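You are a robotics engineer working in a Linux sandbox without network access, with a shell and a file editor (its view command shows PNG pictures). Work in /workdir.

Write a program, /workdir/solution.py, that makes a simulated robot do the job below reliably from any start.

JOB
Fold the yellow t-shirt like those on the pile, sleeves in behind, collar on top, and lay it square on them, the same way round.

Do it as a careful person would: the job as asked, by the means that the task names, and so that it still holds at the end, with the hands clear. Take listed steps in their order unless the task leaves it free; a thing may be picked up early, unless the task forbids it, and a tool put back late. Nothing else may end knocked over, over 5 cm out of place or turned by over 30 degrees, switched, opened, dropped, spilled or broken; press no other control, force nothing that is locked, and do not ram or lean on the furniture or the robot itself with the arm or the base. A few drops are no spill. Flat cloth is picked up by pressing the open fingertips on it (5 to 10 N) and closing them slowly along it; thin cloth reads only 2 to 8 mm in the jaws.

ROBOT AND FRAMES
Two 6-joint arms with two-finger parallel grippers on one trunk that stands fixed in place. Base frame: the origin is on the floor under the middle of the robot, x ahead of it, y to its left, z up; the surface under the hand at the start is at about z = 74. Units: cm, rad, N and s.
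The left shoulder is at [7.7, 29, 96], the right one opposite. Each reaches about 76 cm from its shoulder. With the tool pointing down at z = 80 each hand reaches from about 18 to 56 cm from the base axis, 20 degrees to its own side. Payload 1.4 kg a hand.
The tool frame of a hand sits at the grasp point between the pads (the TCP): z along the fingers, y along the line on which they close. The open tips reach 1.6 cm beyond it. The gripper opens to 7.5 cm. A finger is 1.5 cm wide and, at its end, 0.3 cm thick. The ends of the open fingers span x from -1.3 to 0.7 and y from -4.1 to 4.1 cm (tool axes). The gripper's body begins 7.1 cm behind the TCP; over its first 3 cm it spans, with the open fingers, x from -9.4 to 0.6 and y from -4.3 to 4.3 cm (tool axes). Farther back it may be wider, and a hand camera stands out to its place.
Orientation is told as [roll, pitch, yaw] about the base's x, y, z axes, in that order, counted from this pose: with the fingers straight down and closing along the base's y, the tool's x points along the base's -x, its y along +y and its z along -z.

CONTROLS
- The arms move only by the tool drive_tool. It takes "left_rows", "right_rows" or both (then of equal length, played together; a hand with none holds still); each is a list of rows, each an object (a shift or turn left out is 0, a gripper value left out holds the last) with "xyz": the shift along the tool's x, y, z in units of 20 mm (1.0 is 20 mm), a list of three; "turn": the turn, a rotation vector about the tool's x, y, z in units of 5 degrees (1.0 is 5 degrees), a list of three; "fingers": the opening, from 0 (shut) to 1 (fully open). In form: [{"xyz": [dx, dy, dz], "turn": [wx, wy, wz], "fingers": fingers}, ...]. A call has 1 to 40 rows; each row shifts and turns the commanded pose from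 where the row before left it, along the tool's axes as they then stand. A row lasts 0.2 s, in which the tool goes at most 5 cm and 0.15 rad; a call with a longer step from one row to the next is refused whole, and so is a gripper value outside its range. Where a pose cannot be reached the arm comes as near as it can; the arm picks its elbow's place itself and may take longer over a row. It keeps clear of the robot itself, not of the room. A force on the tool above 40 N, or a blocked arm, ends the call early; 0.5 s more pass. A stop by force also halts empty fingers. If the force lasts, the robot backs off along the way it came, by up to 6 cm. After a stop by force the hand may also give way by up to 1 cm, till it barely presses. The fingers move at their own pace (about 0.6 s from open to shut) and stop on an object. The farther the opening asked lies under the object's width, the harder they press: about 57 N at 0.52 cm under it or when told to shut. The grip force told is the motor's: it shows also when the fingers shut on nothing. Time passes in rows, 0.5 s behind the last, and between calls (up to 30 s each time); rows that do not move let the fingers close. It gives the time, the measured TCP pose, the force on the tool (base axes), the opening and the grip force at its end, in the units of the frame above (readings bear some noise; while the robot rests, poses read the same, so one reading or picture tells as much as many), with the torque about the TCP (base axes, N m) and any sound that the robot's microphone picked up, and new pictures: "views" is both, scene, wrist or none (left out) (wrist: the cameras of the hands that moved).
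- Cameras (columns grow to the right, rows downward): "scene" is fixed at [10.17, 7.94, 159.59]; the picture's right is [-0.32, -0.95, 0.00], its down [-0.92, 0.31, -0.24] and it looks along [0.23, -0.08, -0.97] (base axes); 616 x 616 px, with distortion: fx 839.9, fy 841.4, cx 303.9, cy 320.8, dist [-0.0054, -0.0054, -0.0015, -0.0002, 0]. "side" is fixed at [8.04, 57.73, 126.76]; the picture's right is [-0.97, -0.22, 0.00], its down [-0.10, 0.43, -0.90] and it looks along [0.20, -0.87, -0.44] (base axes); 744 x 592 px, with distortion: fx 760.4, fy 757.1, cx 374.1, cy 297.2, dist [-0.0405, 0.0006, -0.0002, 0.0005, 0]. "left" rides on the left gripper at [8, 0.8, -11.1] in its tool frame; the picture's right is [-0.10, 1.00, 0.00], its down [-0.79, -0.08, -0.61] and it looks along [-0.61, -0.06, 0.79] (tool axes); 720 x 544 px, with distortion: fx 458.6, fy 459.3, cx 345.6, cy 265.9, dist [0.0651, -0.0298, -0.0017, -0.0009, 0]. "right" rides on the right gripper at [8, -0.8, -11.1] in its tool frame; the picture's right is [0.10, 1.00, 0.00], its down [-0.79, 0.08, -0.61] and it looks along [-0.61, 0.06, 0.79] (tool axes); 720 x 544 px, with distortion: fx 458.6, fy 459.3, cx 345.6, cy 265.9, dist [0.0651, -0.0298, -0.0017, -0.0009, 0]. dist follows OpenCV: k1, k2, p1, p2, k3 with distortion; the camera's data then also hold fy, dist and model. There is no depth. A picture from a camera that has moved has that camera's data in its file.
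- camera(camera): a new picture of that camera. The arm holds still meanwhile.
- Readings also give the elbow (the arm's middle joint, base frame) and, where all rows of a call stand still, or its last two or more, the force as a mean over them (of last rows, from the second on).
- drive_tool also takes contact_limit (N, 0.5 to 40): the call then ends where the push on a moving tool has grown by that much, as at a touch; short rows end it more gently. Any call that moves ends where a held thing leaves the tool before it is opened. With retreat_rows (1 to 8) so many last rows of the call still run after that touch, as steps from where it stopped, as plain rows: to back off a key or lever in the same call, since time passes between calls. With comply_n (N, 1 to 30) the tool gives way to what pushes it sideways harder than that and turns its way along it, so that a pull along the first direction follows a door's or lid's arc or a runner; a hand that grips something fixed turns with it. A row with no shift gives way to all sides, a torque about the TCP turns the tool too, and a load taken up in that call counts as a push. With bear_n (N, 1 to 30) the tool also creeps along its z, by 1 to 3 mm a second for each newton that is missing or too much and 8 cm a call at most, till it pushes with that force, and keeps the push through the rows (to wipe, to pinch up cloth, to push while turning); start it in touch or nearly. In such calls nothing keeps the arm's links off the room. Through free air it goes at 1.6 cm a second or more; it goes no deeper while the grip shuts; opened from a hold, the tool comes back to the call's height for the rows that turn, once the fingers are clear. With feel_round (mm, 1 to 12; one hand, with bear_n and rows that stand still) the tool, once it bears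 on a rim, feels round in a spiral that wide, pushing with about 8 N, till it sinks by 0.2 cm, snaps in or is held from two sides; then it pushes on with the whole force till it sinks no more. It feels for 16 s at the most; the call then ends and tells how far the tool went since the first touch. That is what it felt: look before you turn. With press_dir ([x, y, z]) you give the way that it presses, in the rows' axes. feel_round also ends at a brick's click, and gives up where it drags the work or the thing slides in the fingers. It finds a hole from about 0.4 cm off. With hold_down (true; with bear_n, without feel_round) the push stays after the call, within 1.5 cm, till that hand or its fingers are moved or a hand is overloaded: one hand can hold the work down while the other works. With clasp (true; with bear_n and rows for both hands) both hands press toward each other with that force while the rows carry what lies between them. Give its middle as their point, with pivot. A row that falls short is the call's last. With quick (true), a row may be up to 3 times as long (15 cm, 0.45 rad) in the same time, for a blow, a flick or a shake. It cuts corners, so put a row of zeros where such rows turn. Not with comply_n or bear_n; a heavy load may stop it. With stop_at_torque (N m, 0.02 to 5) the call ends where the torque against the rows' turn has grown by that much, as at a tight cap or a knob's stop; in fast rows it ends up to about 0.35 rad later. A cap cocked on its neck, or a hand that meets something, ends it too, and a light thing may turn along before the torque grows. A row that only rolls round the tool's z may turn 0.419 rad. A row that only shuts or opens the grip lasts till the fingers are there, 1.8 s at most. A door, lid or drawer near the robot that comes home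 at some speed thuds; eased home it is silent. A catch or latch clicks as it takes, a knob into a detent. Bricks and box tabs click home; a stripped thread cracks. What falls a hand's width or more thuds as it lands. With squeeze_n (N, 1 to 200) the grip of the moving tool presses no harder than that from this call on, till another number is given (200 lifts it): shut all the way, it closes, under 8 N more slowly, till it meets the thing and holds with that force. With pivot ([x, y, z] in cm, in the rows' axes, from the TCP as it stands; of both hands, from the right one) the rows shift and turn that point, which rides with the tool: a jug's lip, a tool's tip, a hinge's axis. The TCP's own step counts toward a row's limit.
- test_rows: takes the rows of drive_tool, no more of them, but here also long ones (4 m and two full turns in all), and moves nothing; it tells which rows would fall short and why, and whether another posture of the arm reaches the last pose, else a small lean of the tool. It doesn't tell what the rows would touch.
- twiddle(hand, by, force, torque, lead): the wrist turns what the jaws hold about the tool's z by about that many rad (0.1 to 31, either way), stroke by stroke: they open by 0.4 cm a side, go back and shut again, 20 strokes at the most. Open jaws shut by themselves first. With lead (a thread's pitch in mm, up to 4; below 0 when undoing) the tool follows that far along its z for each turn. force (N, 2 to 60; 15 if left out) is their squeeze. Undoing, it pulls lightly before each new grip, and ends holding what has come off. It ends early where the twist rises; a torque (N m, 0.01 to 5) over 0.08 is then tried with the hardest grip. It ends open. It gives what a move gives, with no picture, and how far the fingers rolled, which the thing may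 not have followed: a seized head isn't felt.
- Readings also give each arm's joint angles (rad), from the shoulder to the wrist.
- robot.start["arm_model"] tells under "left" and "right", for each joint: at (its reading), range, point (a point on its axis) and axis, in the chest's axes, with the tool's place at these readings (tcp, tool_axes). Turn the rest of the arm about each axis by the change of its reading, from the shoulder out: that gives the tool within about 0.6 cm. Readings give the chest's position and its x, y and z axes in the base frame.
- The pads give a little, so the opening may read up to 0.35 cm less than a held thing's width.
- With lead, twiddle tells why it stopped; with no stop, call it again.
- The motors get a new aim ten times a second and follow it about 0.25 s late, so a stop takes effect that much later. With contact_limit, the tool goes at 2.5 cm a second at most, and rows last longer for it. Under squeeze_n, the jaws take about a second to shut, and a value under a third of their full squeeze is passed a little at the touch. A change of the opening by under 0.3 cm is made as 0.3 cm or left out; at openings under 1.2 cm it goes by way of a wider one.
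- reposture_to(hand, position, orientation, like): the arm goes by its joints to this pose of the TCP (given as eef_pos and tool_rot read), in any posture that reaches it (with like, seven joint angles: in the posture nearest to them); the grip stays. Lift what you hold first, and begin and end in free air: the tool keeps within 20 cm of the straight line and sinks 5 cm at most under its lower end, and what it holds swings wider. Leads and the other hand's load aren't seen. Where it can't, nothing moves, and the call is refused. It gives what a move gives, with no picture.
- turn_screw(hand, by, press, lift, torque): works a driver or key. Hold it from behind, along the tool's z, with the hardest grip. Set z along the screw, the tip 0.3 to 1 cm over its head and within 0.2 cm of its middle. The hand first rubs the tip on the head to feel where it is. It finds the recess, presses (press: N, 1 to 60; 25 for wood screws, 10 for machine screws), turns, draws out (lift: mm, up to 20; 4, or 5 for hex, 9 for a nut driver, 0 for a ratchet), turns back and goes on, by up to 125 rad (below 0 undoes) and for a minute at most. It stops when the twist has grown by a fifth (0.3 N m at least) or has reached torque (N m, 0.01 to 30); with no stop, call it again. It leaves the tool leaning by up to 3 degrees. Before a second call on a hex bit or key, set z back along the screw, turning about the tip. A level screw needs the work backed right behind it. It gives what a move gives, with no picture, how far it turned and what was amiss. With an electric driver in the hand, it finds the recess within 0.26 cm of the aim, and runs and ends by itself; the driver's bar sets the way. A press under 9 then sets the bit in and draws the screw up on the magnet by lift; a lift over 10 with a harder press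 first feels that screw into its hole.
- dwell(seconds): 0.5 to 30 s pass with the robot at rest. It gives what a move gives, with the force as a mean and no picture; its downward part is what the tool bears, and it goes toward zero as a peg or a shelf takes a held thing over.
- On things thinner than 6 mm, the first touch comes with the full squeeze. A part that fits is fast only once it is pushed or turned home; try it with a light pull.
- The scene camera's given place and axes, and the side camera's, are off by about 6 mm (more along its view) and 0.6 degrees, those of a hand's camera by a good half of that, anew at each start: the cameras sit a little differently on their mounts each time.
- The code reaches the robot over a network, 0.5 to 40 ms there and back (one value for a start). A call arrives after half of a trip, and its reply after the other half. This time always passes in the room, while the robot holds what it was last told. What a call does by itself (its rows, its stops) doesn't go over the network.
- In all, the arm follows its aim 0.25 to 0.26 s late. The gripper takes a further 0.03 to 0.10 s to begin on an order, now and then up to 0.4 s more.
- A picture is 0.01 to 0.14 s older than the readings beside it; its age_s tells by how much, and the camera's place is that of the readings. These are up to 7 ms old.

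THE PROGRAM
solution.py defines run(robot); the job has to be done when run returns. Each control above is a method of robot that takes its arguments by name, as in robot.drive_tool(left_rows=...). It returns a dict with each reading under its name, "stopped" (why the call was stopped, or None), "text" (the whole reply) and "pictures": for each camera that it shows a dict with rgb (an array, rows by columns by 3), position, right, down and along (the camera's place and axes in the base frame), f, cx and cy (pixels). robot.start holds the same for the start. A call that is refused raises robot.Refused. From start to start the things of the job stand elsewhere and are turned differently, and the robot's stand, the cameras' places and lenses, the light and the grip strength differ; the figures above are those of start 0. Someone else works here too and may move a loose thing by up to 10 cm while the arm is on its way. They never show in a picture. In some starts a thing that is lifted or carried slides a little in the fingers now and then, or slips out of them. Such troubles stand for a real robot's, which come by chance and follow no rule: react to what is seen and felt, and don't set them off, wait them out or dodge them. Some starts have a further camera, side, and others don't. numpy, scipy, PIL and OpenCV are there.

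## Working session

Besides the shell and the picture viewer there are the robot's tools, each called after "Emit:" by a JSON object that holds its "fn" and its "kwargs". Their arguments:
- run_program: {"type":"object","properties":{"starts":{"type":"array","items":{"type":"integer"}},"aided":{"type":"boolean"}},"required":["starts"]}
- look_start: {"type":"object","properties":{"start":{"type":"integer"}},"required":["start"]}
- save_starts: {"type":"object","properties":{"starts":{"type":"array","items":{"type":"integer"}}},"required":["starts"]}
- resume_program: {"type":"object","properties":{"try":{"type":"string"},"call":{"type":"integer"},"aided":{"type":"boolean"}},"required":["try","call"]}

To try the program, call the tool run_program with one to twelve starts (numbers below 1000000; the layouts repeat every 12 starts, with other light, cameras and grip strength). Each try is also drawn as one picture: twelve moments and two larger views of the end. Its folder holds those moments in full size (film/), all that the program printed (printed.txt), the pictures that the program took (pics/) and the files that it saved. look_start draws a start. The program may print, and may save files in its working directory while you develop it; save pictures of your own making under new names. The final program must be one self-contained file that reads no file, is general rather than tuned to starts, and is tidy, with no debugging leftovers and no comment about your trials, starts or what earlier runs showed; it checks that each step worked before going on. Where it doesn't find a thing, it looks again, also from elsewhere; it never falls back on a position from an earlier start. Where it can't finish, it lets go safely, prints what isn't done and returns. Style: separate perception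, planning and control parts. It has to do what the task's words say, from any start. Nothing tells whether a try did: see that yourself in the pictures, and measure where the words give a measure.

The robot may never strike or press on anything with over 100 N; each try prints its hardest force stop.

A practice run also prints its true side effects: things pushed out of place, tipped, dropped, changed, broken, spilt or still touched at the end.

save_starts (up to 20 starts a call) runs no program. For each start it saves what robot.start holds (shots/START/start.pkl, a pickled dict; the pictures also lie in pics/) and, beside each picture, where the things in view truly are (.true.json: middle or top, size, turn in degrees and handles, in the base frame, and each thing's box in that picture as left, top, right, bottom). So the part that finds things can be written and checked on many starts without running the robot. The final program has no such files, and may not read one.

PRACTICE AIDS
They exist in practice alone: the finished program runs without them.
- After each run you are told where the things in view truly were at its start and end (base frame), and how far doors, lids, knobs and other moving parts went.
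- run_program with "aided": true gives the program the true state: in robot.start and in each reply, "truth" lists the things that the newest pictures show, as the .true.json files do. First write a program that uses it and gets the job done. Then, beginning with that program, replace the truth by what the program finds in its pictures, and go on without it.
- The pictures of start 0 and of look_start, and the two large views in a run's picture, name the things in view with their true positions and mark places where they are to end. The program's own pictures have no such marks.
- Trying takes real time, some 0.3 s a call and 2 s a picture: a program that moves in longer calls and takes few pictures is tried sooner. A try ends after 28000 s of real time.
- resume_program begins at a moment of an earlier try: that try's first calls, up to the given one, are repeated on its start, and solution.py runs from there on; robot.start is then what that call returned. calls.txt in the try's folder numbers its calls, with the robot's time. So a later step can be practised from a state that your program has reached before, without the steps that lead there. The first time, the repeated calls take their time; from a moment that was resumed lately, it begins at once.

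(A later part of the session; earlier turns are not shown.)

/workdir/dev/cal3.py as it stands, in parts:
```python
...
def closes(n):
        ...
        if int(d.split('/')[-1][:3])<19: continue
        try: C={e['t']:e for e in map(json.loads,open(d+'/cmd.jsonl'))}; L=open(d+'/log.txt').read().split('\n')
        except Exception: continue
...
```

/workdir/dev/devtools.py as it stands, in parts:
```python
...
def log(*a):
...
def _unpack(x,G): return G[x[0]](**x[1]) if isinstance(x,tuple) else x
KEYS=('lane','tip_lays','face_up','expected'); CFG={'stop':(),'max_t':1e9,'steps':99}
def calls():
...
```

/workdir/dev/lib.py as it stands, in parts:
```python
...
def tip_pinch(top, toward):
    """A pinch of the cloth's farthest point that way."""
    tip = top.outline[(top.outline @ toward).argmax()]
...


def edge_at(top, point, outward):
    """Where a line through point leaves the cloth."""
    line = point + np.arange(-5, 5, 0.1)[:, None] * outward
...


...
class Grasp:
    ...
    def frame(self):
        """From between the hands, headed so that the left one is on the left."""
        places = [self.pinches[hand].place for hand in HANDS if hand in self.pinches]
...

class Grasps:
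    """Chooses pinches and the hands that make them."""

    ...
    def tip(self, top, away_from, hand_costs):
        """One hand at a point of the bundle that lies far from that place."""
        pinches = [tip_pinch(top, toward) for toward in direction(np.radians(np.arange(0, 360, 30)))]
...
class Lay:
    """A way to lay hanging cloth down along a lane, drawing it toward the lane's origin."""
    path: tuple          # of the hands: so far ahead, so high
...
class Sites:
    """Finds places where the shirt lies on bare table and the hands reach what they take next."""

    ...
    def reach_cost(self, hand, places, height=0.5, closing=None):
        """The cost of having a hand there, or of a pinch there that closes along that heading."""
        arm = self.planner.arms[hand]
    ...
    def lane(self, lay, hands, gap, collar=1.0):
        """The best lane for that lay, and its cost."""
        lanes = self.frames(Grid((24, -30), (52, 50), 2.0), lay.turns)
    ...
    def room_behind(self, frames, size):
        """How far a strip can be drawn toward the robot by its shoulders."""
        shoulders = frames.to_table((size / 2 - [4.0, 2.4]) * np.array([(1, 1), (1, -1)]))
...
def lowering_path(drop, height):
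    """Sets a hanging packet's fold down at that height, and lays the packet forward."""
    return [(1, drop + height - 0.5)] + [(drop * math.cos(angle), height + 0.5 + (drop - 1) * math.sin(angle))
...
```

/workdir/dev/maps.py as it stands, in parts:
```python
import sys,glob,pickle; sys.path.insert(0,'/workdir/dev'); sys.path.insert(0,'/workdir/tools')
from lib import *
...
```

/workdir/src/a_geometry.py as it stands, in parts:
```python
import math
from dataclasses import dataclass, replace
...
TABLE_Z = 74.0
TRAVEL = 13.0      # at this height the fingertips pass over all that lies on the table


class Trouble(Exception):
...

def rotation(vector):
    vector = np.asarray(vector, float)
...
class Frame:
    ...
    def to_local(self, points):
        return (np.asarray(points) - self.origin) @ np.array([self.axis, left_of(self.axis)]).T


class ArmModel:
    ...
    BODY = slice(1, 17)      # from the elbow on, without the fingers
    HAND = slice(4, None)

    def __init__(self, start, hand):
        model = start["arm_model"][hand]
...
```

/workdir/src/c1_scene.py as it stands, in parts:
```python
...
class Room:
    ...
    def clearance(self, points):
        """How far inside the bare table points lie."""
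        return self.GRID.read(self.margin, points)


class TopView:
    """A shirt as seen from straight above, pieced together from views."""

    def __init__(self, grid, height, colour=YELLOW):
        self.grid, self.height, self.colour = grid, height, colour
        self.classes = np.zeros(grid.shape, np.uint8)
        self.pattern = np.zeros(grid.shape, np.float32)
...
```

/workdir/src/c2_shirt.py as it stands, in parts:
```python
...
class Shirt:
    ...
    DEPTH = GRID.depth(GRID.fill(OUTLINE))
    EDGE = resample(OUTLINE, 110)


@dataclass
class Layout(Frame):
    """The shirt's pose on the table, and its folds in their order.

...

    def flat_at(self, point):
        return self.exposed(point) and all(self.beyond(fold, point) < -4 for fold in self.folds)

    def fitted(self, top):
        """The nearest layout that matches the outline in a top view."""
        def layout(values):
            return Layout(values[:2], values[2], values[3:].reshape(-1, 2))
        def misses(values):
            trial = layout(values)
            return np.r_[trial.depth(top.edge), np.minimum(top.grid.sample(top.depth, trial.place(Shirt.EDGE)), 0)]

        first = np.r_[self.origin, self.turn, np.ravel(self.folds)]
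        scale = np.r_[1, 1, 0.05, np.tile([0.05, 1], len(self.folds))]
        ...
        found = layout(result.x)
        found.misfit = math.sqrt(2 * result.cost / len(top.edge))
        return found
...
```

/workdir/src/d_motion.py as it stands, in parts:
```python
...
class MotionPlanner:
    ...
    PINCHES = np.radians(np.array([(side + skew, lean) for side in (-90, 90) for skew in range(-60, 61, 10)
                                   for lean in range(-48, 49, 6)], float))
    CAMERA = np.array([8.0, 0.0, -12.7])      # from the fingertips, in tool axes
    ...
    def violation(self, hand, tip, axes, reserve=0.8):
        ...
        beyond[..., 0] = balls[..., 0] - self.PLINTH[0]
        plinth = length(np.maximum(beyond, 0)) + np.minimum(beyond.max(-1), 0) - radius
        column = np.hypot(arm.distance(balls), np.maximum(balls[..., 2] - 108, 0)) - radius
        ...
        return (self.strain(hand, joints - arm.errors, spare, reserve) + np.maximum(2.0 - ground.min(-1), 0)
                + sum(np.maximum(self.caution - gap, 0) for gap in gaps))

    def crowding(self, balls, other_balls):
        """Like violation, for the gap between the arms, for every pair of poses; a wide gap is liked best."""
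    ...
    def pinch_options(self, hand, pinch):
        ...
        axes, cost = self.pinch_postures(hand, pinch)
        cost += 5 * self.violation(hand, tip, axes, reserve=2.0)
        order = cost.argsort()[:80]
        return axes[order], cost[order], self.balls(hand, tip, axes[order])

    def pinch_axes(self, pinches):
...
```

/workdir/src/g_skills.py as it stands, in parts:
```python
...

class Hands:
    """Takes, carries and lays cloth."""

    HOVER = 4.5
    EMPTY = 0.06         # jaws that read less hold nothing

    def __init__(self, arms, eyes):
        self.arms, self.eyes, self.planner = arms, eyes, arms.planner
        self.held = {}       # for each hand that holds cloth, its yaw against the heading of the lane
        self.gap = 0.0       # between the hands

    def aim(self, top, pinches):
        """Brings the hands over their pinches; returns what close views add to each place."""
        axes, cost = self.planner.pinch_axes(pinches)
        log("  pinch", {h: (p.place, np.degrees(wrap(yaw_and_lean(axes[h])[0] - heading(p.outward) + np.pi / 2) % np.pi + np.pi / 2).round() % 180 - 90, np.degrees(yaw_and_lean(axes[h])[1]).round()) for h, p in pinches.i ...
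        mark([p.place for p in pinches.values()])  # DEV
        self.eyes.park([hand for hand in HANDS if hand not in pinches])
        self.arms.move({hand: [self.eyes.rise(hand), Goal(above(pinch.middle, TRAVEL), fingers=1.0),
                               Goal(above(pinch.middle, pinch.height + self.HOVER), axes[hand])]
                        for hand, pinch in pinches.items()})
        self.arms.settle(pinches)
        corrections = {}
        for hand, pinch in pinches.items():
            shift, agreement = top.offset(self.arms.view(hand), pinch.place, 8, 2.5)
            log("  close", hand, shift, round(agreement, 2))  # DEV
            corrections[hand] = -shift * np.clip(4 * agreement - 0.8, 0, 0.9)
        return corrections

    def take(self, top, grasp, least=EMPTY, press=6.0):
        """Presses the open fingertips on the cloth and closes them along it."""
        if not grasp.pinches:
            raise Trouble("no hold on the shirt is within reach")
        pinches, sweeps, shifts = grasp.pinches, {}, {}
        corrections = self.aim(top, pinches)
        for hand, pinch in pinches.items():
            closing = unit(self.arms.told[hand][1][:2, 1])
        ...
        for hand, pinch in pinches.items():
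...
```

View /workdir/v/a.jpg

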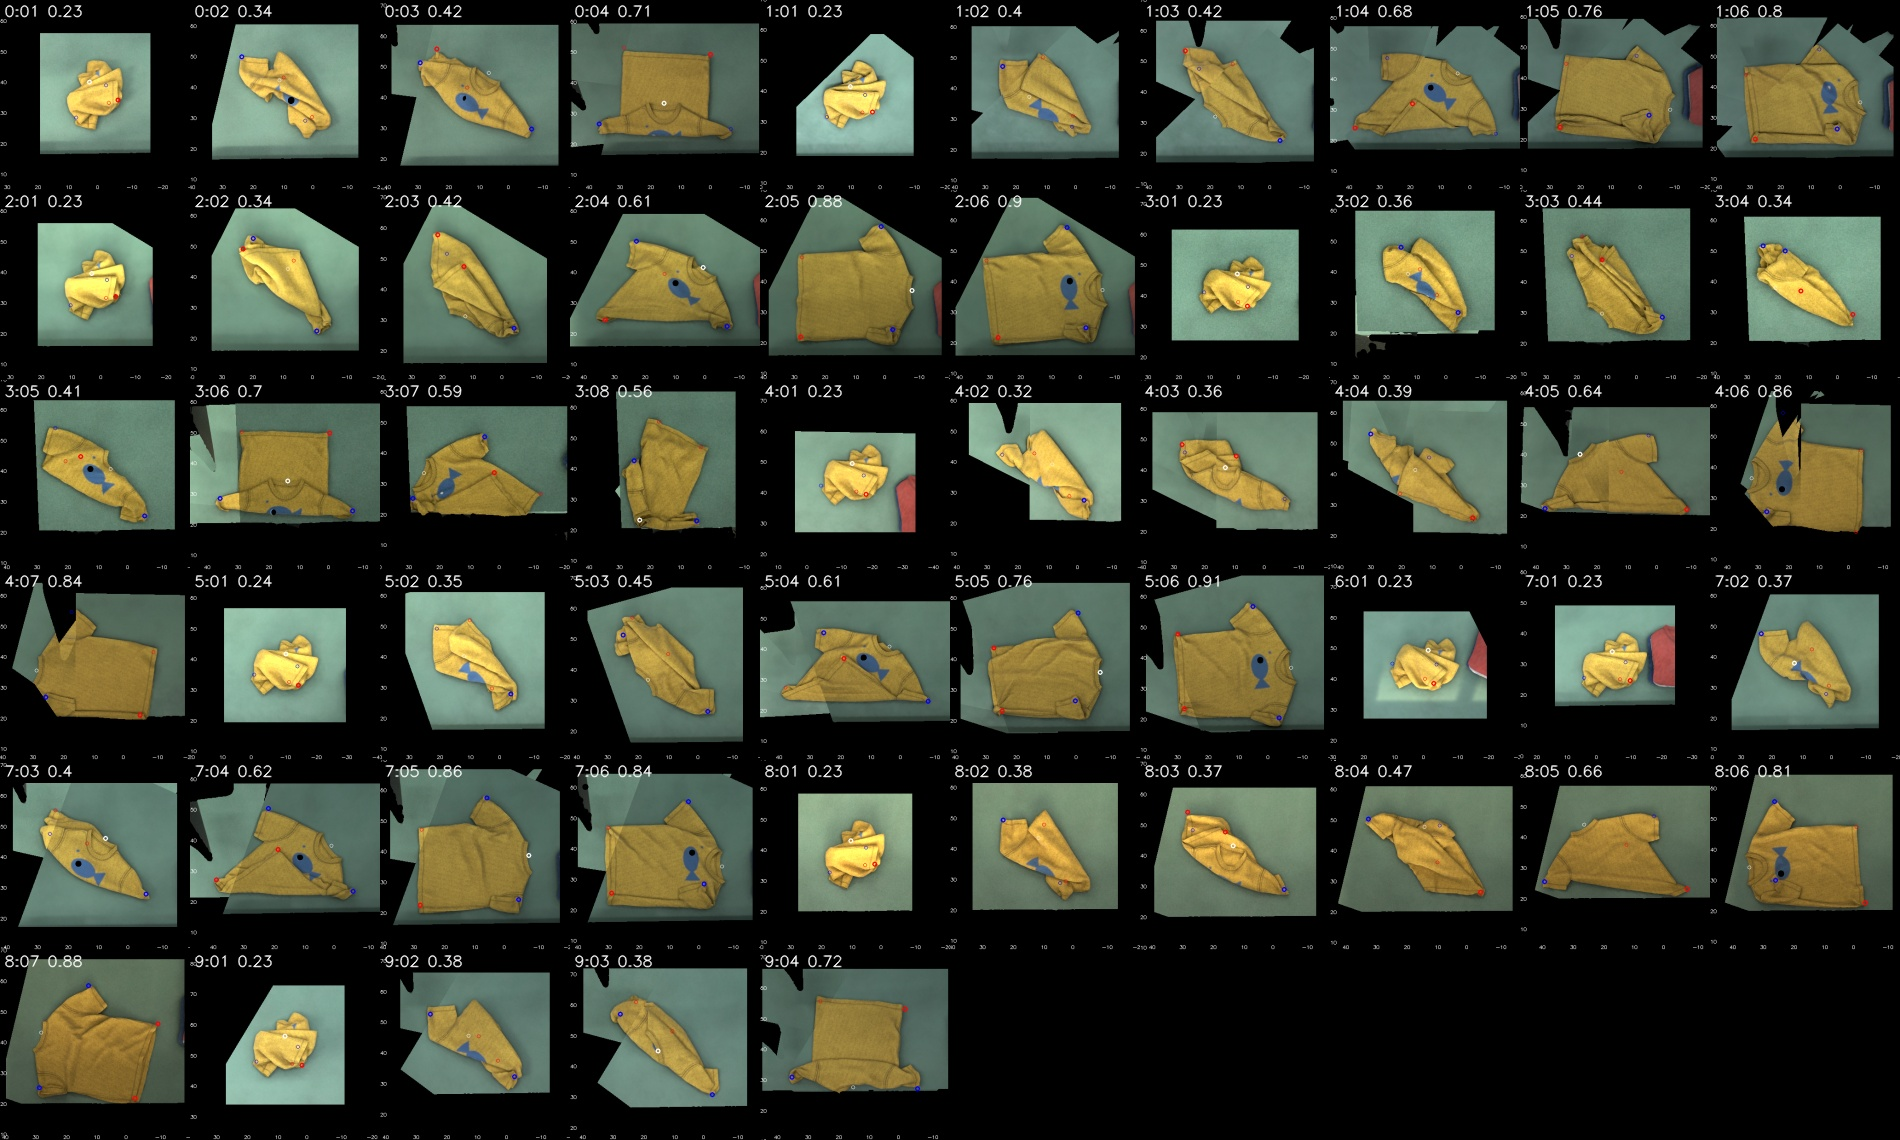

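```bash
cd /workdir && cp -r src src_old && cat > src/e_tasks.py <<'EOF'


# ======================================================================================
# Planning: where to take the shirt
# ======================================================================================

FLAP_LINE = 8.7      # the shirt's sides are folded in this far from its middle
AWKWARD = 5.0        # pinches that cost more are not tried


def tip_pinch(top, toward):
    """A pinch of the cloth's farthest point that way."""
    tip = top.outline[(top.outline @ toward).argmax()]
    outward = unit(tip - top.points[length(top.points - tip) < 3.5].mean(0))
    return Pinch(tip - 3.2 * outward, outward, 4.2, 1.0, strictness=3.0)


def edge_at(top, point, outward):
    """Where a line through point leaves the cloth."""
    line = point + np.arange(-5, 5, 0.1)[:, None] * outward
    inside = top.grid.sample(top.depth, line) > 0
    return line[np.flatnonzero(inside)[-1]] if inside.any() else point


def corner_near(top, point, outward):
    """The point of the outline near that one which stands out farthest."""
    away = length(top.outline - point)
    near = away < max(5.0, away.min() + 1)
    return top.outline[near][(top.outline[near] @ outward - 0.15 * away[near]).argmax()]


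@dataclass
class Spot:
    """A place to pinch on an edge or at a corner, in the frame of the shirt; the pinch takes in so deep a bite."""
    point: tuple
    outward: tuple
    find: callable = edge_at
    bite: float = 2.2
    strictness: float = 3.0

    def on(self, side):
        return replace(self, point=np.multiply(self.point, (1, side)), outward=unit(self.outward) * (1, side))

    def pair(self):
        return self.on(1), self.on(-1)

    @property
    def held(self):
        return self.point - self.bite * self.outward

    def pinch(self, top, place, **options):
        """The pinch on the cloth as it is seen; place tells where points of the shirt lie on the table."""
        outward = unit(place(self.point - 0.5 * self.outward) - place(self.point - 1.5 * self.outward))
        edge = self.find(top, place(self.point), outward)
        return Pinch(edge - self.bite * outward, outward, self.bite + 1.3, strictness=self.strictness, **options)


SHOULDER = Spot((15.2, 10.8), (0.91, 0.42), strictness=2.0)
HEM_CORNER = Spot(Shirt.HEM, (-1, 1), corner_near)
CUFF_CORNER = Spot(Shirt.CUFF, (0.16, 1), corner_near)
SLEEVE = Spot((6.0, 21.0), (0, 1), corner_near, 2.0, 6.0)
SIDE_AT_HEM = Spot((-17.0, 14.1), (0, 1), edge_at, 2.0, 6.0)
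STRIP_HEM = Spot((-19.0, FLAP_LINE), (-0.82, 0.57), corner_near, 2.8, 6.0)
PACKET_END = Spot((17.3, 6.2), (1, 0), edge_at, 4.0, 10.0)


@dataclass
class Grasp:
    """Pinches (hand: Pinch) that are made together."""
    pinches: dict
    cost: float = 0.0

    @property
    def gap(self):
        return length(self.pinches["left"].place - self.pinches["right"].place) if len(self.pinches) > 1 else 0.0

    @property
    def frame(self):
        """From between the hands, headed so that the left one is on the left."""
        places = [self.pinches[hand].place for hand in HANDS if hand in self.pinches]
        return Frame(np.mean(places, 0), wrap(heading(places[0] - places[-1]) - np.pi / 2))


def cheapest(options):
    return min(options, key=lambda option: option.cost, default=Grasp({}, np.inf))


@dataclass
class Hang:
    """A way to hang the shirt by two spots, the left hand's first. The spots are told with the shirt face up."""
    name: str
    spots: tuple
    detour: float        # the more lays have to follow it, the greater

    @classmethod
    def all(cls):
        """Hung by the shoulders and laid down, the shirt is ready for folding, if its front was toward the hands."""
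        hangs = []
        for side in (1, -1):
            sideways = HEM_CORNER.on(side), CUFF_CORNER.on(side)
            hangs += [cls("shoulders", SHOULDER.pair()[::side], 0.0 if side > 0 else 7.0),
                      cls("hem", HEM_CORNER.pair()[::side], 2.0 if side > 0 else 7.0),
                      cls("side", sideways, 3.5), cls("side", sideways[::-1], 3.5)]
        return hangs

    @property
    def width(self):
        return length(self.spots[0].held - self.spots[1].held)

    def laid(self, points):
        """Where points of the shirt come to lie along the lane."""
        left, right = (spot.held for spot in self.spots)
        frame = Frame((left + right) / 2, heading(left - right) - np.pi / 2)
        return frame.to_local(points) * (np.sign(frame.to_local((0, 0))[0]), 1)

    def lay(self):
        cover = self.laid(Shirt.EDGE[::4])
        depth = cover[:, 0].max()
        following = (SHOULDER,) if self.detour else (SLEEVE, SIDE_AT_HEM, STRIP_HEM, PACKET_END)
        pairs = [[(*self.laid(spot.point - 0.5 * spot.outward), heading(self.laid(spot.point) - self.laid(spot.held)))
                  for spot in each.pair()] for each in following]
        return Lay(((depth + 1, depth + 5), (depth + 5, depth + 3), (3, 4), (0, 1.2)), cover, [pairs], self.width + 7)


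class Grasps:
    """Chooses pinches and the hands that make them."""

    def __init__(self, planner):
        self.planner = planner

    def rated(self, pinches, end_turn=None):
        """With end_turn, the pair of hands will turn to that heading while they hold."""
        grasp = Grasp(pinches)
        if end_turn is not None:
            twist = wrap(end_turn - grasp.frame.turn)
            grasp.pinches = {hand: replace(pinch, twist=twist) for hand, pinch in pinches.items()}
        grasp.cost = self.planner.pinch_axes(grasp.pinches)[1]
        return grasp

    def either_hand(self, pinch):
        return cheapest([self.rated({hand: pinch}) for hand in HANDS])

    def either_way(self, pinches, end_turn=None):
        return cheapest([self.rated(dict(zip(HANDS, pinches[::order])), end_turn) for order in (1, -1)])

    def tip(self, top, away_from, hand_costs):
        """One hand at a point of the bundle that lies far from that place."""
        pinches = [tip_pinch(top, toward) for toward in direction(np.radians(np.arange(0, 360, 30)))]
        pinches.sort(key=lambda pinch: -length(pinch.place - away_from))
        options = []
        for pinch in pinches:
            shortfall = length(pinches[0].place - away_from) - length(pinch.place - away_from)
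            for hand in HANDS:
                options.append(self.rated({hand: pinch}))
                options[-1].cost += hand_costs[hand] + 0.5 * shortfall
            if cheapest(options).cost < 2.0 + min(hand_costs.values()):
                break
        return cheapest(options)

    def ends(self, top, axis):
        return self.either_way([tip_pinch(top, -axis), tip_pinch(top, axis)], 0.0)

    def hangs(self, top, layout):
        """Each way to hang the shirt by spots that lie open, with its grasp."""
        face = layout.face(top)
        for hang in Hang.all():
            spots = [spot.on(face) for spot in hang.spots]
            if all(layout.exposed(spot.point) for spot in spots):
                grasp = self.rated({hand: spot.pinch(top, layout.place) for hand, spot in zip(HANDS, spots)}, 0.0)
                if grasp.cost < AWKWARD and abs(grasp.frame.turn) < 2.1:
                    yield hang, grasp


# ======================================================================================
# Planning: where to lay the shirt
# ======================================================================================

@dataclass
class Lay:
    """A way to lay hanging cloth down along a lane, drawing it toward the lane's origin."""
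    path: tuple          # of the hands: so far ahead, so high
    cover: np.ndarray    # points round where the cloth comes to lie
    sequels: list        # each lists pairs of pinches that may follow: so far ahead, so far left, closing along that heading
    widest: float = 0.0  # so far the hands may draw apart
    turns: tuple = tuple(range(-60, 61, 10))


def rectangle(near, far, half_width):
    return resample(np.array([(near, half_width), (far, half_width), (far, -half_width), (near, -half_width)]), 28)


BY_ONE_TIP = Lay(((44, 46), (3, 4), (0, 1.5)), rectangle(-3, 42, 10),
                 [[((-1, 0, 0), (39, 0, 0))], [((39, 0, 0), (-1, 0, 0))]], turns=tuple(range(-90, 91, 10)))
BY_BOTH_ENDS = Lay(((30, 36), (34, 29), (3, 4), (0, 1.2)), rectangle(-3, 28, 26), [[((24, 12, 0.6), (24, -12, -0.6))]], 50.0)


class Sites:
    """Finds places where the shirt lies on bare table and the hands reach what they take next."""

    RADII = np.arange(12.0, 92.0, 2.0)
    CLOSINGS = np.radians(np.arange(0, 180, 15))
    HEIGHTS = np.arange(1.0, 54.0, 4.0)

    def __init__(self, planner):
        self.planner, self.room = planner, planner.room
        arm = planner.arms["left"]
        places = arm.base[:2] + self.RADII[:, None] * [1, 0]

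        def least(tips, axes, cost, reserve=2.5):
            return (cost + 5 * planner.strain("left", *arm.solve(tips[..., None, :], axes), reserve)).min(-1)

        self.pinch_costs = np.array([least(above(places, 0.5), *planner.pinch_postures("left", Pinch(places[0], outward, 0)))
                                     for outward in direction(self.CLOSINGS)])
        leans = np.radians(np.arange(-30, 95, 5))
        axes = tool_axes(0 * leans, leans[:, None] * [1, 0])
        self.carry_costs = np.array([least(above(places, height), axes, 0.15 * leans ** 2, 1.5) for height in self.HEIGHTS])

    def reach_cost(self, hand, places, height=0.5, closing=None):
        """The cost of having a hand there, or of a pinch there that closes along that heading."""
        arm = self.planner.arms[hand]
        if closing is None:
            table, row = self.carry_costs, np.full(places.shape[:-1], np.abs(self.HEIGHTS - height).argmin())
        else:
            table, row = self.pinch_costs, np.round((closing - arm.bearing(places)) / self.CLOSINGS[1]) % len(self.CLOSINGS)
        column = np.interp(arm.distance(places), self.RADII, np.arange(len(self.RADII)))
        return ndimage.map_coordinates(table, [row, column], order=1) + 2 * np.maximum(NEAREST + 1 - places[..., 0], 0)

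    def pair_cost(self, lanes, pair):
        """The cost of the left and the right hand's pinches in each lane; it grows as a hand nears the other arm."""
        places = {hand: lanes.to_table([pinch])[:, 0] for hand, pinch in zip(HANDS, pair)}
        cost, aside = 0.0, np.inf
        for hand, pinch in zip(HANDS, pair):
            cost = cost + self.reach_cost(hand, places[hand], closing=lanes.turn[:, 0] + pinch[2])
            ray, line = direction(self.planner.arms[hand].bearing(places[hand])), places[OTHER[hand]] - places[hand]
            across = -SIDE[hand] * (line * left_of(ray)).sum(-1)
            aside = np.minimum(aside, across + np.maximum((line * ray).sum(-1), 0) / 2)
        return cost + np.interp(aside, (-20, 2, 8, 18, 24), (20, 6, 1.8, 0.4, 0))

    def cover_cost(self, lanes, cover):
        points = lanes.to_table(cover)
        return (0.07 * np.maximum(2.0 - self.room.clearance(points), 0) ** 2
                + 0.5 * np.maximum(3.0 - self.room.off_pile(above(points, 0)), 0) ** 2).sum(-1)

    def lane(self, lay, hands, gap):
        """The best lane for that lay, and its cost."""
        origins = Grid((24, -30), (52, 50), 1.5).points().reshape(-1, 1, 2)
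        lanes = Frame(np.tile(origins, (len(lay.turns), 1, 1)), np.repeat(np.radians(lay.turns), len(origins))[:, None])
        cost = (self.cover_cost(lanes, lay.cover) + 0.3 * lanes.turn[:, 0] ** 2
                + np.min([sum(self.pair_cost(lanes, pair) for pair in sequel) for sequel in lay.sequels], 0))
        for hand in hands:
            for ahead, height in lay.path[:-2] + lay.path[-1:]:
                cost += self.reach_cost(hand, lanes.to_table([(ahead, SIDE[hand] * gap / 2)])[:, 0], height)
        best = cost.argmin()
        return Frame(lanes.origin[best, 0], lanes.turn[best, 0]), cost[best]


# ======================================================================================
# Planning: the folds
# ======================================================================================

def next_flap(top, body):
    """The spot by which the next part that lies beyond the lines of the side folds is taken; None if there is none."""
    cloth = body.to_local(top.points)
    for side in (1, -1):
        beyond = cloth[side * cloth[:, 1] > FLAP_LINE + 2.0]
        sleeve, hem = beyond[beyond[:, 0] > -2], beyond[beyond[:, 0] < -13]
        if len(sleeve) * top.grid.step ** 2 > 12:
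            return replace(SLEEVE.on(side), point=sleeve[(side * sleeve[:, 1]).argmax()])
        if len(hem) * top.grid.step ** 2 > 4:
            return SIDE_AT_HEM.on(side)
    return None


def flap_path(body, pinch):
    """Points on a half ellipse that take a pinched edge over the line of its side's fold."""
    start = body.to_local(pinch.place)
    side = np.sign(start[1])
    radius = max(abs(start[1]) - FLAP_LINE, 1.5)
    angles = np.linspace(0, np.pi, 7)[1:]
    parts = (1 - np.cos(angles)) / 2
    way = start - parts[:, None] * (0, side * (2 * radius - 0.5))
    return above(body.to_table(way), 1 + parts + 0.6 * radius * np.sin(angles))


def halving_path(span):
    """Takes the hem over to the shoulders, so far behind."""
    return (-2, 5), (-7, 11), (1 - span / 2, 14.5), (8 - span, 11), (2 - span, 6), (-span, 3)


def raising_path(drop, height):
    """Stands a packet up on its fold, so far ahead of the hands, and lifts the fold to that height."""
    return [(drop * (1 - math.cos(angle)), 1 + drop * math.sin(angle)) for angle in (0.35, 0.75, 1.15, 1.57)] \
        + [(drop, drop + height)]


def lowering_path(drop, height):
    """Sets a hanging packet's fold down at that height, and lays the packet forward."""
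    return [(1, drop + height - 0.5)] + [(drop * math.cos(angle), height + 0.5 + (drop - 1) * math.sin(angle))
                                         for angle in (1.2, 0.85)] + [(0.88 * drop, height + 7), (drop, height + 2.2)]
EOF
python3 - <<'EOF'
import sys; sys.path.insert(0,'/workdir/tools')
from sub import sub
sub('/workdir/src/a_geometry.py',
("TRAVEL = 13.0      # at this height the fingertips pass over all that lies on the table\n",
 "TRAVEL = 13.0      # at this height the fingertips pass over all that lies on the table\nNEAREST = 23.5     # low hands have to stay this far ahead of the robot\n"),
("""        return (np.asarray(points) - self.origin) @ np.array([self.axis, left_of(self.axis)]).T
""","""        return (np.asarray(points)[..., :2] - self.origin) @ np.array([self.axis, left_of(self.axis)]).T

    def toward(self, other, part):
        return Frame(self.origin + part * (other.origin - self.origin), self.turn + part * wrap(other.turn - self.turn))
"""),
("    HAND = slice(4, None)\n","    HAND = slice(4, None)\n    FINGERS = slice(17, None)\n"))
sub('/workdir/src/c1_scene.py',
("""        return self.GRID.read(self.margin, points)
""","""        return self.GRID.read(self.margin, points)

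    def off_pile(self, points):
        \"\"\"The distance of points from the pile; negative within it.\"\"\"
        if self.pile is None:
            return np.full(points.shape[:-1], np.inf)
        beside = np.abs(self.pile.to_local(points)) - self.pile.size / 2
        return box_distance(np.concatenate([beside, points[..., 2:] - TABLE_Z - self.pile.height - 1.0], -1))
"""))
sub('/workdir/src/a_geometry.py',
("def rotation(vector):",'''def box_distance(beyond):
    """The distance from a box, of points that lie so far beyond its faces along each axis."""
    return length(np.maximum(beyond, 0)) + np.minimum(beyond.max(-1), 0)


def rotation(vector):'''))
sub('/workdir/src/d_motion.py',
("length(np.maximum(beyond, 0)) + np.minimum(beyond.max(-1), 0) - radius","box_distance(beyond) - radius"),
("""                + sum(np.maximum(self.caution - gap, 0) for gap in gaps))

    def crowding""","""                + sum(np.maximum(self.caution - gap, 0) for gap in gaps) + np.maximum(1.0 - self.room.off_pile(tip), 0))

    def crowding"""),
("for lean in range(-48, 49, 6)","for lean in range(-60, 61, 6)"),
("""        cost += 5 * self.violation(hand, tip, axes, reserve=2.0)
        order = cost.argsort()[:80]
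        return axes[order], cost[order], self.balls(hand, tip, axes[order])
""","""        balls = self.balls(hand, tip, axes)
        fingers = self.room.off_pile(balls[0, :, ArmModel.FINGERS]) - ArmModel.RADII[ArmModel.FINGERS]
        cost += 5 * (self.violation(hand, tip, axes, reserve=2.0) + np.maximum(1.0 - fingers.min(-1), 0))
        order = cost.argsort()[:80]
        return axes[order], cost[order], balls[:, order]
"""))
sub('/workdir/src/c2_shirt.py',
("""    def flat_at(self, point):
        return self.exposed(point) and all(self.beyond(fold, point) < -4 for fold in self.folds)

    def fitted(self, top):
        \"\"\"The nearest layout that matches the outline in a top view.\"\"\"
""","""    def face(self, top):
        \"\"\"1 where the part before the folds lies face up, -1 where it lies face down.\"\"\"
        turned_over = sum(self.beyond(fold, Shirt.CHEST) > 0 for fold in self.folds)
        return (1 if top.print_at is not None else -1) * (-1) ** turned_over

    def fitted(self, top, sleeves=True):
        \"\"\"The nearest layout that matches the outline in a top view; the sleeves may be left out of account.\"\"\"
"""),
("""            return np.r_[trial.depth(top.edge), np.minimum(top.grid.sample(top.depth, trial.place(Shirt.EDGE)), 0)]

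""","""            return np.r_[trial.depth(seen), np.minimum(top.grid.sample(top.depth, trial.place(own)), 0)]

        seen, own = top.edge, Shirt.EDGE
        if not sleeves:
            seen, own = seen[~Shirt.near_sleeve(self.to_local(seen))], own[~Shirt.near_sleeve(own)]
"""),
("math.sqrt(2 * result.cost / len(top.edge))","math.sqrt(2 * result.cost / len(seen))"),
("""    EDGE = resample(OUTLINE, 110)
""","""    EDGE = resample(OUTLINE, 110)

    @staticmethod
    def near_sleeve(points):
        return (points[:, 0] > -5) & (np.abs(points[:, 1]) > 10)
"""))
EOF
python3 - <<'EOF'
s=open('/workdir/src/g_skills.py').read()
i=s.index('class Hands:')
s=s[:i]+'''class Hands:
    """Takes, carries and lays cloth."""

    HOVER = 4.5
    EMPTY = 0.06         # jaws that read less hold nothing
    FIRM = 0.14          # a hold that reads less would slip

    def __init__(self, arms, eyes):
        self.arms, self.eyes, self.planner = arms, eyes, arms.planner
        self.held = {}       # for each hand that holds cloth, its yaw against the heading of the lane
        self.gap = 0.0       # between the hands

    def aim(self, top, pinches):
        """Brings the hands over their pinches; returns the pinches as close views correct them."""
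        axes, cost = self.planner.pinch_axes(pinches)
        log("  pinch", {h: (p.place, np.degrees(wrap(yaw_and_lean(axes[h])[0] - heading(p.outward) + np.pi / 2) % np.pi + np.pi / 2).round() % 180 - 90, np.degrees(yaw_and_lean(axes[h])[1]).round()) for h, p in pinches.items()}, round(cost, 2))  # DEV
        mark([p.place for p in pinches.values()])  # DEV
        self.eyes.park([hand for hand in HANDS if hand not in pinches])
        self.arms.move({hand: [self.eyes.rise(hand), Goal(above(pinch.middle, TRAVEL), fingers=pinch.opening / JAW),
                               Goal(above(pinch.middle, pinch.height + self.HOVER), axes[hand])]
                        for hand, pinch in pinches.items()})
        self.arms.settle(pinches)
        corrected = {}
        for hand, pinch in pinches.items():
            shift, agreement = top.offset(self.arms.view(hand), pinch.place, 8, 2.5)
            log("  close", hand, shift, round(agreement, 2))  # DEV
            corrected[hand] = replace(pinch, place=pinch.place - shift * np.clip(4 * agreement - 0.8, 0, 0.9))
        return corrected

    def pinch(self, hand, pinch, press):
        """From just above the cloth: presses the open fingertips on it and closes them along it."""
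        closing = unit(self.arms.told[hand][1][:2, 1])
        sweep = -closing * np.sign(closing @ pinch.outward) * pinch.opening / 2
        self.arms.shift({hand: above(pinch.place - sweep, pinch.height + 2.2) - self.arms.tip(hand)}, speed=0.8,
                        fingers={hand: pinch.opening / JAW})
        tip, axes = self.arms.told[hand]
        wait = [(tip, axes, None)] * math.ceil(4 + (tip[2] - TABLE_Z) / 0.32)
        shut = [(tip + np.r_[sweep, 0] * part, axes, pinch.opening / JAW * (1 - part)) for part in np.linspace(0.2, 1, 5)]
        self.arms.play({hand: wait + shut}, bear_n=press, press_dir=(axes.T @ -UP).tolist())

    def take(self, top, grasp, least=FIRM):
        """Makes the grasp's pinches; one that takes too little is made again, deeper and harder."""
        if grasp.cost > 3 * AWKWARD:
            raise Trouble("no hold on the shirt is within reach")
        for hand, pinch in self.aim(top, grasp.pinches).items():
            self.held[hand] = yaw_and_lean(self.arms.told[hand][1])[0] - grasp.frame.turn
            for attempt in range(3):
                deeper = replace(pinch, place=pinch.place - 0.7 * attempt * pinch.outward, opening=pinch.opening + 0.9 * attempt)
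                self.pinch(hand, deeper, 6.0 + 1.5 * attempt)
                if self.arms.opening(hand) >= least:
                    break
                log("  weak", hand, self.arms.opening(hand))  # DEV
                self.open([hand])
                self.arms.shift({hand: 2.5 * UP})
            else:
                self.release()
                raise Missed("a pinch took no hold")
        self.gap = grasp.gap
        log("  HELD", [self.arms.opening(hand) for hand in self.held], round(self.gap, 1))  # DEV

    def move(self, goals, speed):
        self.arms.move(goals, speed)
        if min(self.arms.opening(hand) for hand in self.held) < self.EMPTY:
            raise Trouble("the shirt slipped out of the fingers")

    def carry(self, stations, speed=2.5):
        """Goes through stations (lane, so far ahead, so high), with the hands side by side across each lane."""
        def goal(hand, lane, ahead, height):
            return Goal(above(lane.to_table((ahead, SIDE[hand] * self.gap / 2)), height),
                        yaw=self.held[hand] + lane.turn if len(self.held) > 1 else None)
        self.move({hand: [goal(hand, *station) for station in stations] for hand in self.held}, speed)

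    def follow(self, lane, path, speed=2.5):
        self.carry([(lane, *point) for point in path], speed)

    def stretch(self, widest):
        """Draws the hands apart till the cloth holds them back, then gives a little."""
        while True:
            line = self.arms.told["left"][0] - self.arms.told["right"][0]
            shifts = {hand: 0.6 * SIDE[hand] * unit(line) for hand in HANDS}
            if length(line) > widest or length(line) - length(self.arms.tip("left") - self.arms.tip("right")) > 0.9 \\
                    or any(self.planner.violation(hand, tip + shifts[hand], axes, 0.3) > 0.3
                           for hand, (tip, axes) in self.arms.told.items()):
                break
            self.arms.shift(shifts)
        log("  GAP", round(self.gap, 1), round(length(line), 1))  # DEV
        self.gap = length(line) - 1.2

    def lay(self, lay, start, lane):
        """Lifts the held cloth from the frame start, pulls it taut, lays it along the lane and lets go."""
        ahead, height = lay.path[0]
        far_end = Frame(lane.to_table((ahead, 0)), lane.turn)
        self.carry([(start.toward(far_end, part), 0, rise * height)
                    for part, rise in ((0, 0.15), (0.25, 0.55), (0.6, 0.9), (1, 1))], 3.5)
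        if len(self.held) > 1:
            self.stretch(lay.widest)
        self.follow(lane, lay.path[1:], 3.0)
        self.release(away_from=lane.to_table(lay.cover.mean(0)))

    def open(self, hands):
        self.arms.shift({hand: np.zeros(3) for hand in hands},
                        fingers={hand: max(2.5, self.arms.opening(hand)) / JAW for hand in hands})

    def release(self, hands=HANDS, away_from=None):
        """Lets go. The open fingers then sweep away from that place, which smooths the pinched edge."""
        hands = [hand for hand in hands if self.held.pop(hand, None) is not None]
        if not hands:
            return
        self.open(hands)
        goals = {}
        for hand in hands:
            tip, axes = self.arms.told[hand]
            end = tip + 0.4 * UP
            if away_from is not None:
                end[:2] += 3.5 * unit(tip[:2] - away_from)
                end[0] = max(end[0], min(tip[0], NEAREST))
            yaw, lean = yaw_and_lean(axes)
            goals[hand] = [Goal(end, yaw=yaw, lean=lean), Goal(end + 6 * UP, yaw=yaw)]
        self.arms.move(goals, 1.5)
'''
open('/workdir/src/g_skills.py','w').write(s)
EOF
cat > src/h_job.py <<'EOF'


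# ======================================================================================
# The job
# ======================================================================================

class Job:
    """Each step looks at the shirt, checks the step before it, acts, and returns the step that comes next."""

    MAX_STEPS = 60

    def __init__(self, robot):
        self.start, self.refused = robot.start, robot.Refused
        self.start = start_of(robot)  # DEV
        models = {hand: ArmModel(self.start, hand) for hand in HANDS}
        self.room = Room()
        planner = MotionPlanner(models, self.room)
        self.arms = Arms(robot, planner, Calibration(models))
        self.eyes = Eyes(self.arms, self.room)
        self.hands = Hands(self.arms, self.eyes)
        self.grasps, self.sites, self.recogniser = Grasps(planner), Sites(planner), Recogniser()
        self.lane = None         # of the last lay by one tip
        self.tip_lays = 0        # so many of these in a row
        self.hangs = []          # the names of the hangs since then
        self.flaps = 0           # so many side folds since the shirt lay flat
        self.expected = None     # how the last step was to leave the shirt

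    def run(self):
        step, misses = self.get_bearings, 0
        step = restore(self) or step  # DEV
        for _ in range(self.MAX_STEPS):
            if checkpoint(self, step): return True  # DEV
            try:
                step, misses = step(), 0
            except (Trouble, self.refused) as trouble:
                log("  TROUBLE", trouble)  # DEV
                misses = misses + 1 if isinstance(trouble, Missed) else 0
                if not 0 < misses < 3:
                    self.let_go()
                    step = self.spread if self.room.pile else self.get_bearings
            if step is None:
                return True
        return False

    def let_go(self):
        """After trouble: cloth that still hangs from a hand is laid on the table."""
        self.tip_lays = 0
        hanging = [hand for hand in self.hands.held if self.arms.opening(hand) > Hands.EMPTY
                   and self.arms.tip(hand)[2] > TABLE_Z + 10]
        with suppress(Trouble, self.refused):
            self.hands.release([hand for hand in HANDS if hand not in hanging[:1]])
            if hanging:
                self.eyes.park([OTHER[hanging[0]]])
                self.lay_by_one_tip(self.arms.tip(hanging[0])[:2])
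        with suppress(Trouble, self.refused):
            self.hands.release()

    def get_bearings(self):
        views = [View(name, picture) for name, picture in self.start["pictures"].items()]
        for view in views:
            self.room.add(view)
        self.room.update()
        views = self.eyes.calibrate(self.eyes.survey(2.0).centre) + self.eyes.scan_table()
        self.find_pile(find_patch(views, RED, 5.0, self.room.heights < TABLE_Z + Room.WALL))
        return self.spread

    def find_pile(self, near):
        if near is None:
            raise Trouble("the pile is not in sight")
        self.room.pile = pile_in(self.eyes.survey_stack(RED, near))
        self.room.update()
        log("  PILE", show(self.room.pile))  # DEV

    # Spreading the shirt out, face down with its collar toward the robot

    def spread(self):
        top = self.eyes.survey(0.6 if self.lane else 2.0)
        if top.area > 600 and len(self.hangs) < 6:
            layout = self.recogniser.layout(top)
            options = list(self.grasps.hangs(top, layout)) if layout.misfit < 1.15 else []
            log("  LAYOUT", show(layout), top.print_at, layout.face(top), [(h.name, h.detour, round(g.cost, 1)) for h, g in options])  # DEV
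            if options:
                return self.hang(top, *min(options, key=lambda option: option[0].detour + 0.7 * option[1].cost
                                           + 2.5 * self.hangs[-2:].count(option[0].name)))
        if self.tip_lays >= 2:
            grasp = self.grasps.ends(top, self.lane.axis)
            log("  ENDS", round(grasp.gap, 1), round(grasp.cost, 1))  # DEV
            if grasp.cost < AWKWARD and grasp.gap > (35.5 if self.tip_lays < 4 else 32):
                log("  LAY ends")  # DEV
                self.lay_by_both_hands(top, grasp, BY_BOTH_ENDS, 45)
                return self.spread
        hand_costs = {hand: self.sites.lane(BY_ONE_TIP, [hand], 0)[1] for hand in HANDS}
        grasp = self.grasps.tip(top, self.lane.origin if self.tip_lays else top.centre,
                                {hand: cost - min(hand_costs.values()) for hand, cost in hand_costs.items()})
        self.hands.take(top, grasp)
        self.lay_by_one_tip(grasp.frame.origin)
        return self.spread

    def lay_by_one_tip(self, place):
        """The point that hung lowest comes to lie at the lane's far end; it is mostly a corner."""
        self.lane, self.hands.gap = self.sites.lane(BY_ONE_TIP, self.hands.held, 0)[0], 0.0
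        log("  LAY one tip", show(self.lane))  # DEV
        self.hands.lay(BY_ONE_TIP, Frame(place, 0.0), self.lane)
        self.tip_lays, self.hangs = self.tip_lays + 1, []

    def lay_by_both_hands(self, top, grasp, lay, width):
        lane, cost = self.sites.lane(lay, HANDS, width)
        log("  lane", show(lane), round(cost, 1))  # DEV
        self.hands.take(top, grasp)
        self.hands.lay(lay, grasp.frame, lane)
        self.tip_lays = 0
        return lane

    def hang(self, top, hang, grasp):
        log("  LAY", hang.name, hang.detour)  # DEV
        lane = self.lay_by_both_hands(top, grasp, hang.lay(), hang.width)
        self.hangs.append(hang.name)
        if hang.detour:
            return self.spread
        self.expected = Layout(lane.to_table(hang.laid(np.zeros(2))), lane.turn + np.pi, np.zeros((0, 2)))
        return self.check_flat

    def check_flat(self):
        top = self.eyes.survey()
        body = self.expected.fitted(top, sleeves=False).fitted(top, sleeves=False)
        cloth = body.to_local(top.points)
        sleeves = [np.sum(side * cloth[:, 1] > Shirt.HEM[1] + 1) * top.grid.step ** 2 for side in (1, -1)]
        log("  FLAT", show(body), np.round(sleeves), top.print_at)  # DEV
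        if body.misfit > 0.8 or min(sleeves) < 10 or top.print_at is not None:
            return self.spread
        self.expected, self.flaps = body, 0
        return self.fold_side(top)

    # Folding

    def fold_side(self, top=None):
        """Folds in a sleeve or the side at the hem."""
        top, body = top or self.eyes.survey(), self.expected
        spot = next_flap(top, body)
        if spot is None:
            return self.fold_hem(top)
        if self.flaps >= 7:
            raise Trouble("the sides do not stay folded in")
        log("  FLAP", spot.point)  # DEV
        grasp = self.grasps.either_hand(spot.pinch(top, body.to_table))
        (hand, pinch), = grasp.pinches.items()
        self.hands.take(top, grasp)
        yaw = self.hands.held[hand] + grasp.frame.turn
        self.hands.move({hand: [Goal(tip, yaw=yaw, lean=0.6 * pinch.outward) for tip in flap_path(body, pinch)]}, 2.0)
        self.hands.release(away_from=pinch.place)
        self.flaps += 1
        return self.fold_side

    def fold_hem(self, top):
        strip = Packet.around(top, self.expected.turn)
        log("  STRIP", show(strip))  # DEV
        if np.abs(strip.size - [37.5, 2 * FLAP_LINE]).max() > 3.0 or strip.filled < 0.8:
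            raise Trouble("the sides are not folded in neatly")
        corner = replace(STRIP_HEM, point=strip.size / 2 * (-1, 1))
        grasp = self.grasps.either_way([spot.pinch(top, strip.to_table, height=0.6) for spot in corner.pair()])
        self.hands.take(top, grasp)
        fold = strip.size[0] / 2 - self.room.pile.size[0] - 0.5
        span = 2 * (fold - strip.to_local(grasp.frame.origin)[0]) - 1.0
        log("  HALVE", round(span, 1))  # DEV
        lane = Frame(grasp.frame.origin, strip.turn + np.pi)
        self.hands.follow(lane, halving_path(span))
        self.hands.release(away_from=lane.to_table((50, 0)))
        self.expected = strip
        return self.lay_on_pile

    def lay_on_pile(self):
        """Takes the packet by its open end and turns it over onto the pile."""
        self.find_pile(self.room.pile.origin)
        top = self.eyes.survey(1.5)
        packet, pile = Packet.around(top, self.expected.turn), self.room.pile
        log("  PACKET", show(packet))  # DEV
        if np.abs(packet.size - pile.size).max() > 3.5 or packet.filled < 0.75:
            raise Trouble("the shirt is not folded neatly")
        end = replace(PACKET_END, point=(packet.size[0] / 2 - 1.5, PACKET_END.point[1]))
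        grasp = self.grasps.either_way([spot.pinch(top, packet.to_table, height=1.2) for spot in end.pair()], pile.turn)
        self.hands.take(top, grasp, least=0.45)
        held = packet.to_local(grasp.frame.origin) * (1, -1)
        drop, level = held[0] + packet.size[0] / 2 + 1.3, pile.height + 1.0
        lane = Frame(pile.to_table(held - [drop - 1.0, 0]), pile.turn - wrap(grasp.frame.turn - packet.turn - np.pi))
        self.hands.follow(grasp.frame, raising_path(drop, level + 4))
        raised = Frame(grasp.frame.to_table((drop, 0)), grasp.frame.turn)
        self.hands.carry([(raised.toward(lane, part), 0, drop + level + 4) for part in (0.33, 0.67, 1)])
        self.hands.follow(lane, lowering_path(drop, level), 2.0)
        self.hands.release(away_from=lane.to_table((-30, 0)))
        return self.inspect

    def inspect(self):
        pile = self.room.pile
        top = self.eyes.survey_stack(YELLOW, pile.origin)
        packet = Packet.around(top, pile.turn)
        log("  FINAL", show(packet), pile.to_local(packet.origin), np.degrees(wrap(packet.turn - pile.turn)).round(1))  # DEV
        self.eyes.park()


def run(robot):
    if not Job(robot).run():
        print("The shirt is not folded and laid on the pile.")
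EOF
sed -i 's/^import math$/import math\nfrom contextlib import suppress/' src/a_geometry.py
sed -i "s/KEYS=('lane','tip_lays','face_up','expected')/KEYS=('lane','tip_lays','hangs','flaps','expected')/" dev/devtools.py
cat > tools/brief.py <<'EOF'
"""brief.py run [starts]: one line per start"""
import sys,glob,re
dirs=sorted(glob.glob(f'/workdir/runs/{sys.argv[1]}_start*'),key=lambda d:int(d.split('start')[-1]))
if len(sys.argv)>2: dirs=[d for d in dirs if d.split('start')[-1] in sys.argv[2:]]
for d in dirs:
    o=d.split('/')[-1][4:].replace('start','')+': '; t=0
    for l in open(d+'/log.txt'):
        l=l.strip()
        if l.startswith('STEP'): t=l.split()[3]; c=l.split()[5]
        if l.startswith('LAY '):
            k={'one':'A','ends':'B','side':'C','hem':'H','shoulders':'S'}[l.split()[1]]
            o+=k.lower() if l.endswith('7.0') else k
            if k=='S': o+=f'@{c}'
        if l.startswith('weak'): o+='~'
        if l.startswith('FLAT'): o+=f"[{re.search(r'misfit (.{4})',l)[1]}@{c}]"
        if l.startswith('FLAP'): o+='f'
        if l.startswith('HALVE'): o+=f' half@{c}'
        if l.startswith('PACKET'): o+=f' P@{c}'
        if l.startswith('FINAL'): o+=' '+re.sub(r'FINAL \S+','FIN',l)
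        if l.startswith('TROUBLE'): o+=' !'+l[8:48]+'! '
        if 'leant' in l: o+=' LEANT '
        if l.startswith('Traceback') or 'Error' in l: o+=' EXC '+l[:80]
        if l.startswith('END'): o+=f' |t{t} '+l[4:]
    print(o)
EOF
python3 tools/build.py lib && cat > dev/t3.py <<'EOF'
from maps import *
from sheet import sheet
T=[]
for n in range(12):
    P=make(n); S=Sites(P); im,poly=canvas(P.room); o=f'{n}: '
    for h,col in zip(Hang.all()[:4],[(255,255,255),(0,255,255),(255,0,255),(255,255,0)]):
        lay=h.lay(); lane,c=S.lane(lay,HANDS,h.width); o+=f'{h.name} {show(lane)} {c:.1f} | '
        if h.name=='shoulders' or col==(255,0,255): poly(lane.to_table(lay.cover),col)
    lane,c=S.lane(BY_BOTH_ENDS,HANDS,45); o+=f'B {show(lane)} {c:.1f}'
    for h in HANDS: lane,c=S.lane(BY_ONE_TIP,[h],0); o+=f' A{h[0]} {show(lane)} {c:.1f}'
    print(o); T.append(im)
sheet(T,4,405,'/workdir/v/a.jpg',[str(n) for n in range(12)])
EOF
cd dev && python3 t3.py
```

```text
0: shoulders (28.5,1.5,0) 3.3 | hem (25.5,0.0,0) 1.4 | side (36.0,42.0,300) 2.1 | side (34.5,34.5,300) 7.2 | B (25.5,6.0,0) 0.5 Al (25.5,-12.0,50) 0.5 Ar (25.5,22.5,300) 0.5
1: shoulders (28.5,12.0,0) 4.2 | hem (25.5,9.0,0) 1.5 | side (36.0,42.0,300) 2.1 | side (34.5,33.0,300) 7.2 | B (25.5,16.5,0) 0.6 Al (27.0,33.0,300) 0.6 Ar (25.5,31.5,300) 0.6
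2: shoulders (28.5,9.0,0) 3.9 | hem (25.5,3.0,0) 1.4 | side (36.0,42.0,300) 2.1 | side (34.5,33.0,300) 7.2 | B (25.5,13.5,0) 0.5 Al (25.5,33.0,300) 0.6 Ar (25.5,22.5,310) 0.6
3: shoulders (28.5,4.5,0) 3.6 | hem (25.5,0.0,0) 1.4 | side (36.0,42.0,300) 2.1 | side (34.5,33.0,300) 7.3 | B (27.0,12.0,0) 0.6 Al (33.0,-10.5,60) 0.6 Ar (31.5,21.0,300) 0.6
4: shoulders (28.5,0.0,0) 3.3 | hem (25.5,0.0,0) 1.4 | side (37.5,39.0,300) 9.1 | side (25.5,-1.5,0) 7.4 | B (30.0,4.5,350) 0.9 Al (33.0,-10.5,60) 0.6 Ar (31.5,19.5,300) 0.6
5: shoulders (28.5,0.0,0) 3.3 | hem (25.5,0.0,0) 1.4 | side (36.0,40.5,300) 2.1 | side (34.5,33.0,300) 7.1 | B (25.5,0.0,0) 0.4 Al (30.0,-19.5,60) 0.5 Ar (27.0,21.0,300) 0.5
6: shoulders (33.0,9.0,350) 4.8 | hem (28.5,10.5,0) 2.2 | side (37.5,45.0,300) 3.2 | side (36.0,34.5,300) 10.3 | B (31.5,18.0,0) 1.1 Al (39.0,-3.0,70) 0.7 Ar (36.0,33.0,290) 0.9
7: shoulders (28.5,9.0,0) 3.9 | hem (25.5,1.5,0) 1.4 | side (36.0,42.0,300) 2.1 | side (34.5,33.0,300) 7.1 | B (25.5,13.5,0) 0.5 Al (25.5,33.0,300) 0.6 Ar (25.5,28.5,300) 0.5
8: shoulders (28.5,6.0,0) 3.7 | hem (25.5,9.0,0) 1.5 | side (36.0,42.0,300) 2.1 | side (34.5,33.0,300) 7.3 | B (27.0,12.0,0) 0.6 Al (33.0,-6.0,60) 0.6 Ar (31.5,27.0,300) 0.6
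9: shoulders (33.0,9.0,350) 5.0 | hem (30.0,6.0,0) 2.3 | side (37.5,46.5,300) 3.6 | side (36.0,34.5,300) 11.7 | B (31.5,-12.0,0) 1.1 Al (40.5,-7.5,70) 0.7 Ar (37.5,28.5,290) 0.8
10: shoulders (36.0,-7.5,0) 6.6 | hem (34.5,-12.0,10) 4.4 | side (39.0,43.5,300) 9.3 | side (28.5,-15.0,10) 33.6 | B (37.5,1.5,0) 1.5 Al (42.0,9.0,80) 1.0 Ar (40.5,36.0,310) 14.9
11: shoulders (28.5,19.5,0) 5.2 | hem (27.0,25.5,350) 2.5 | side (36.0,42.0,300) 2.1 | side (33.0,37.5,300) 10.8 | B (25.5,31.5,0) 1.5 Al (25.5,40.5,300) 0.6 Ar (25.5,33.0,290) 0.7
```

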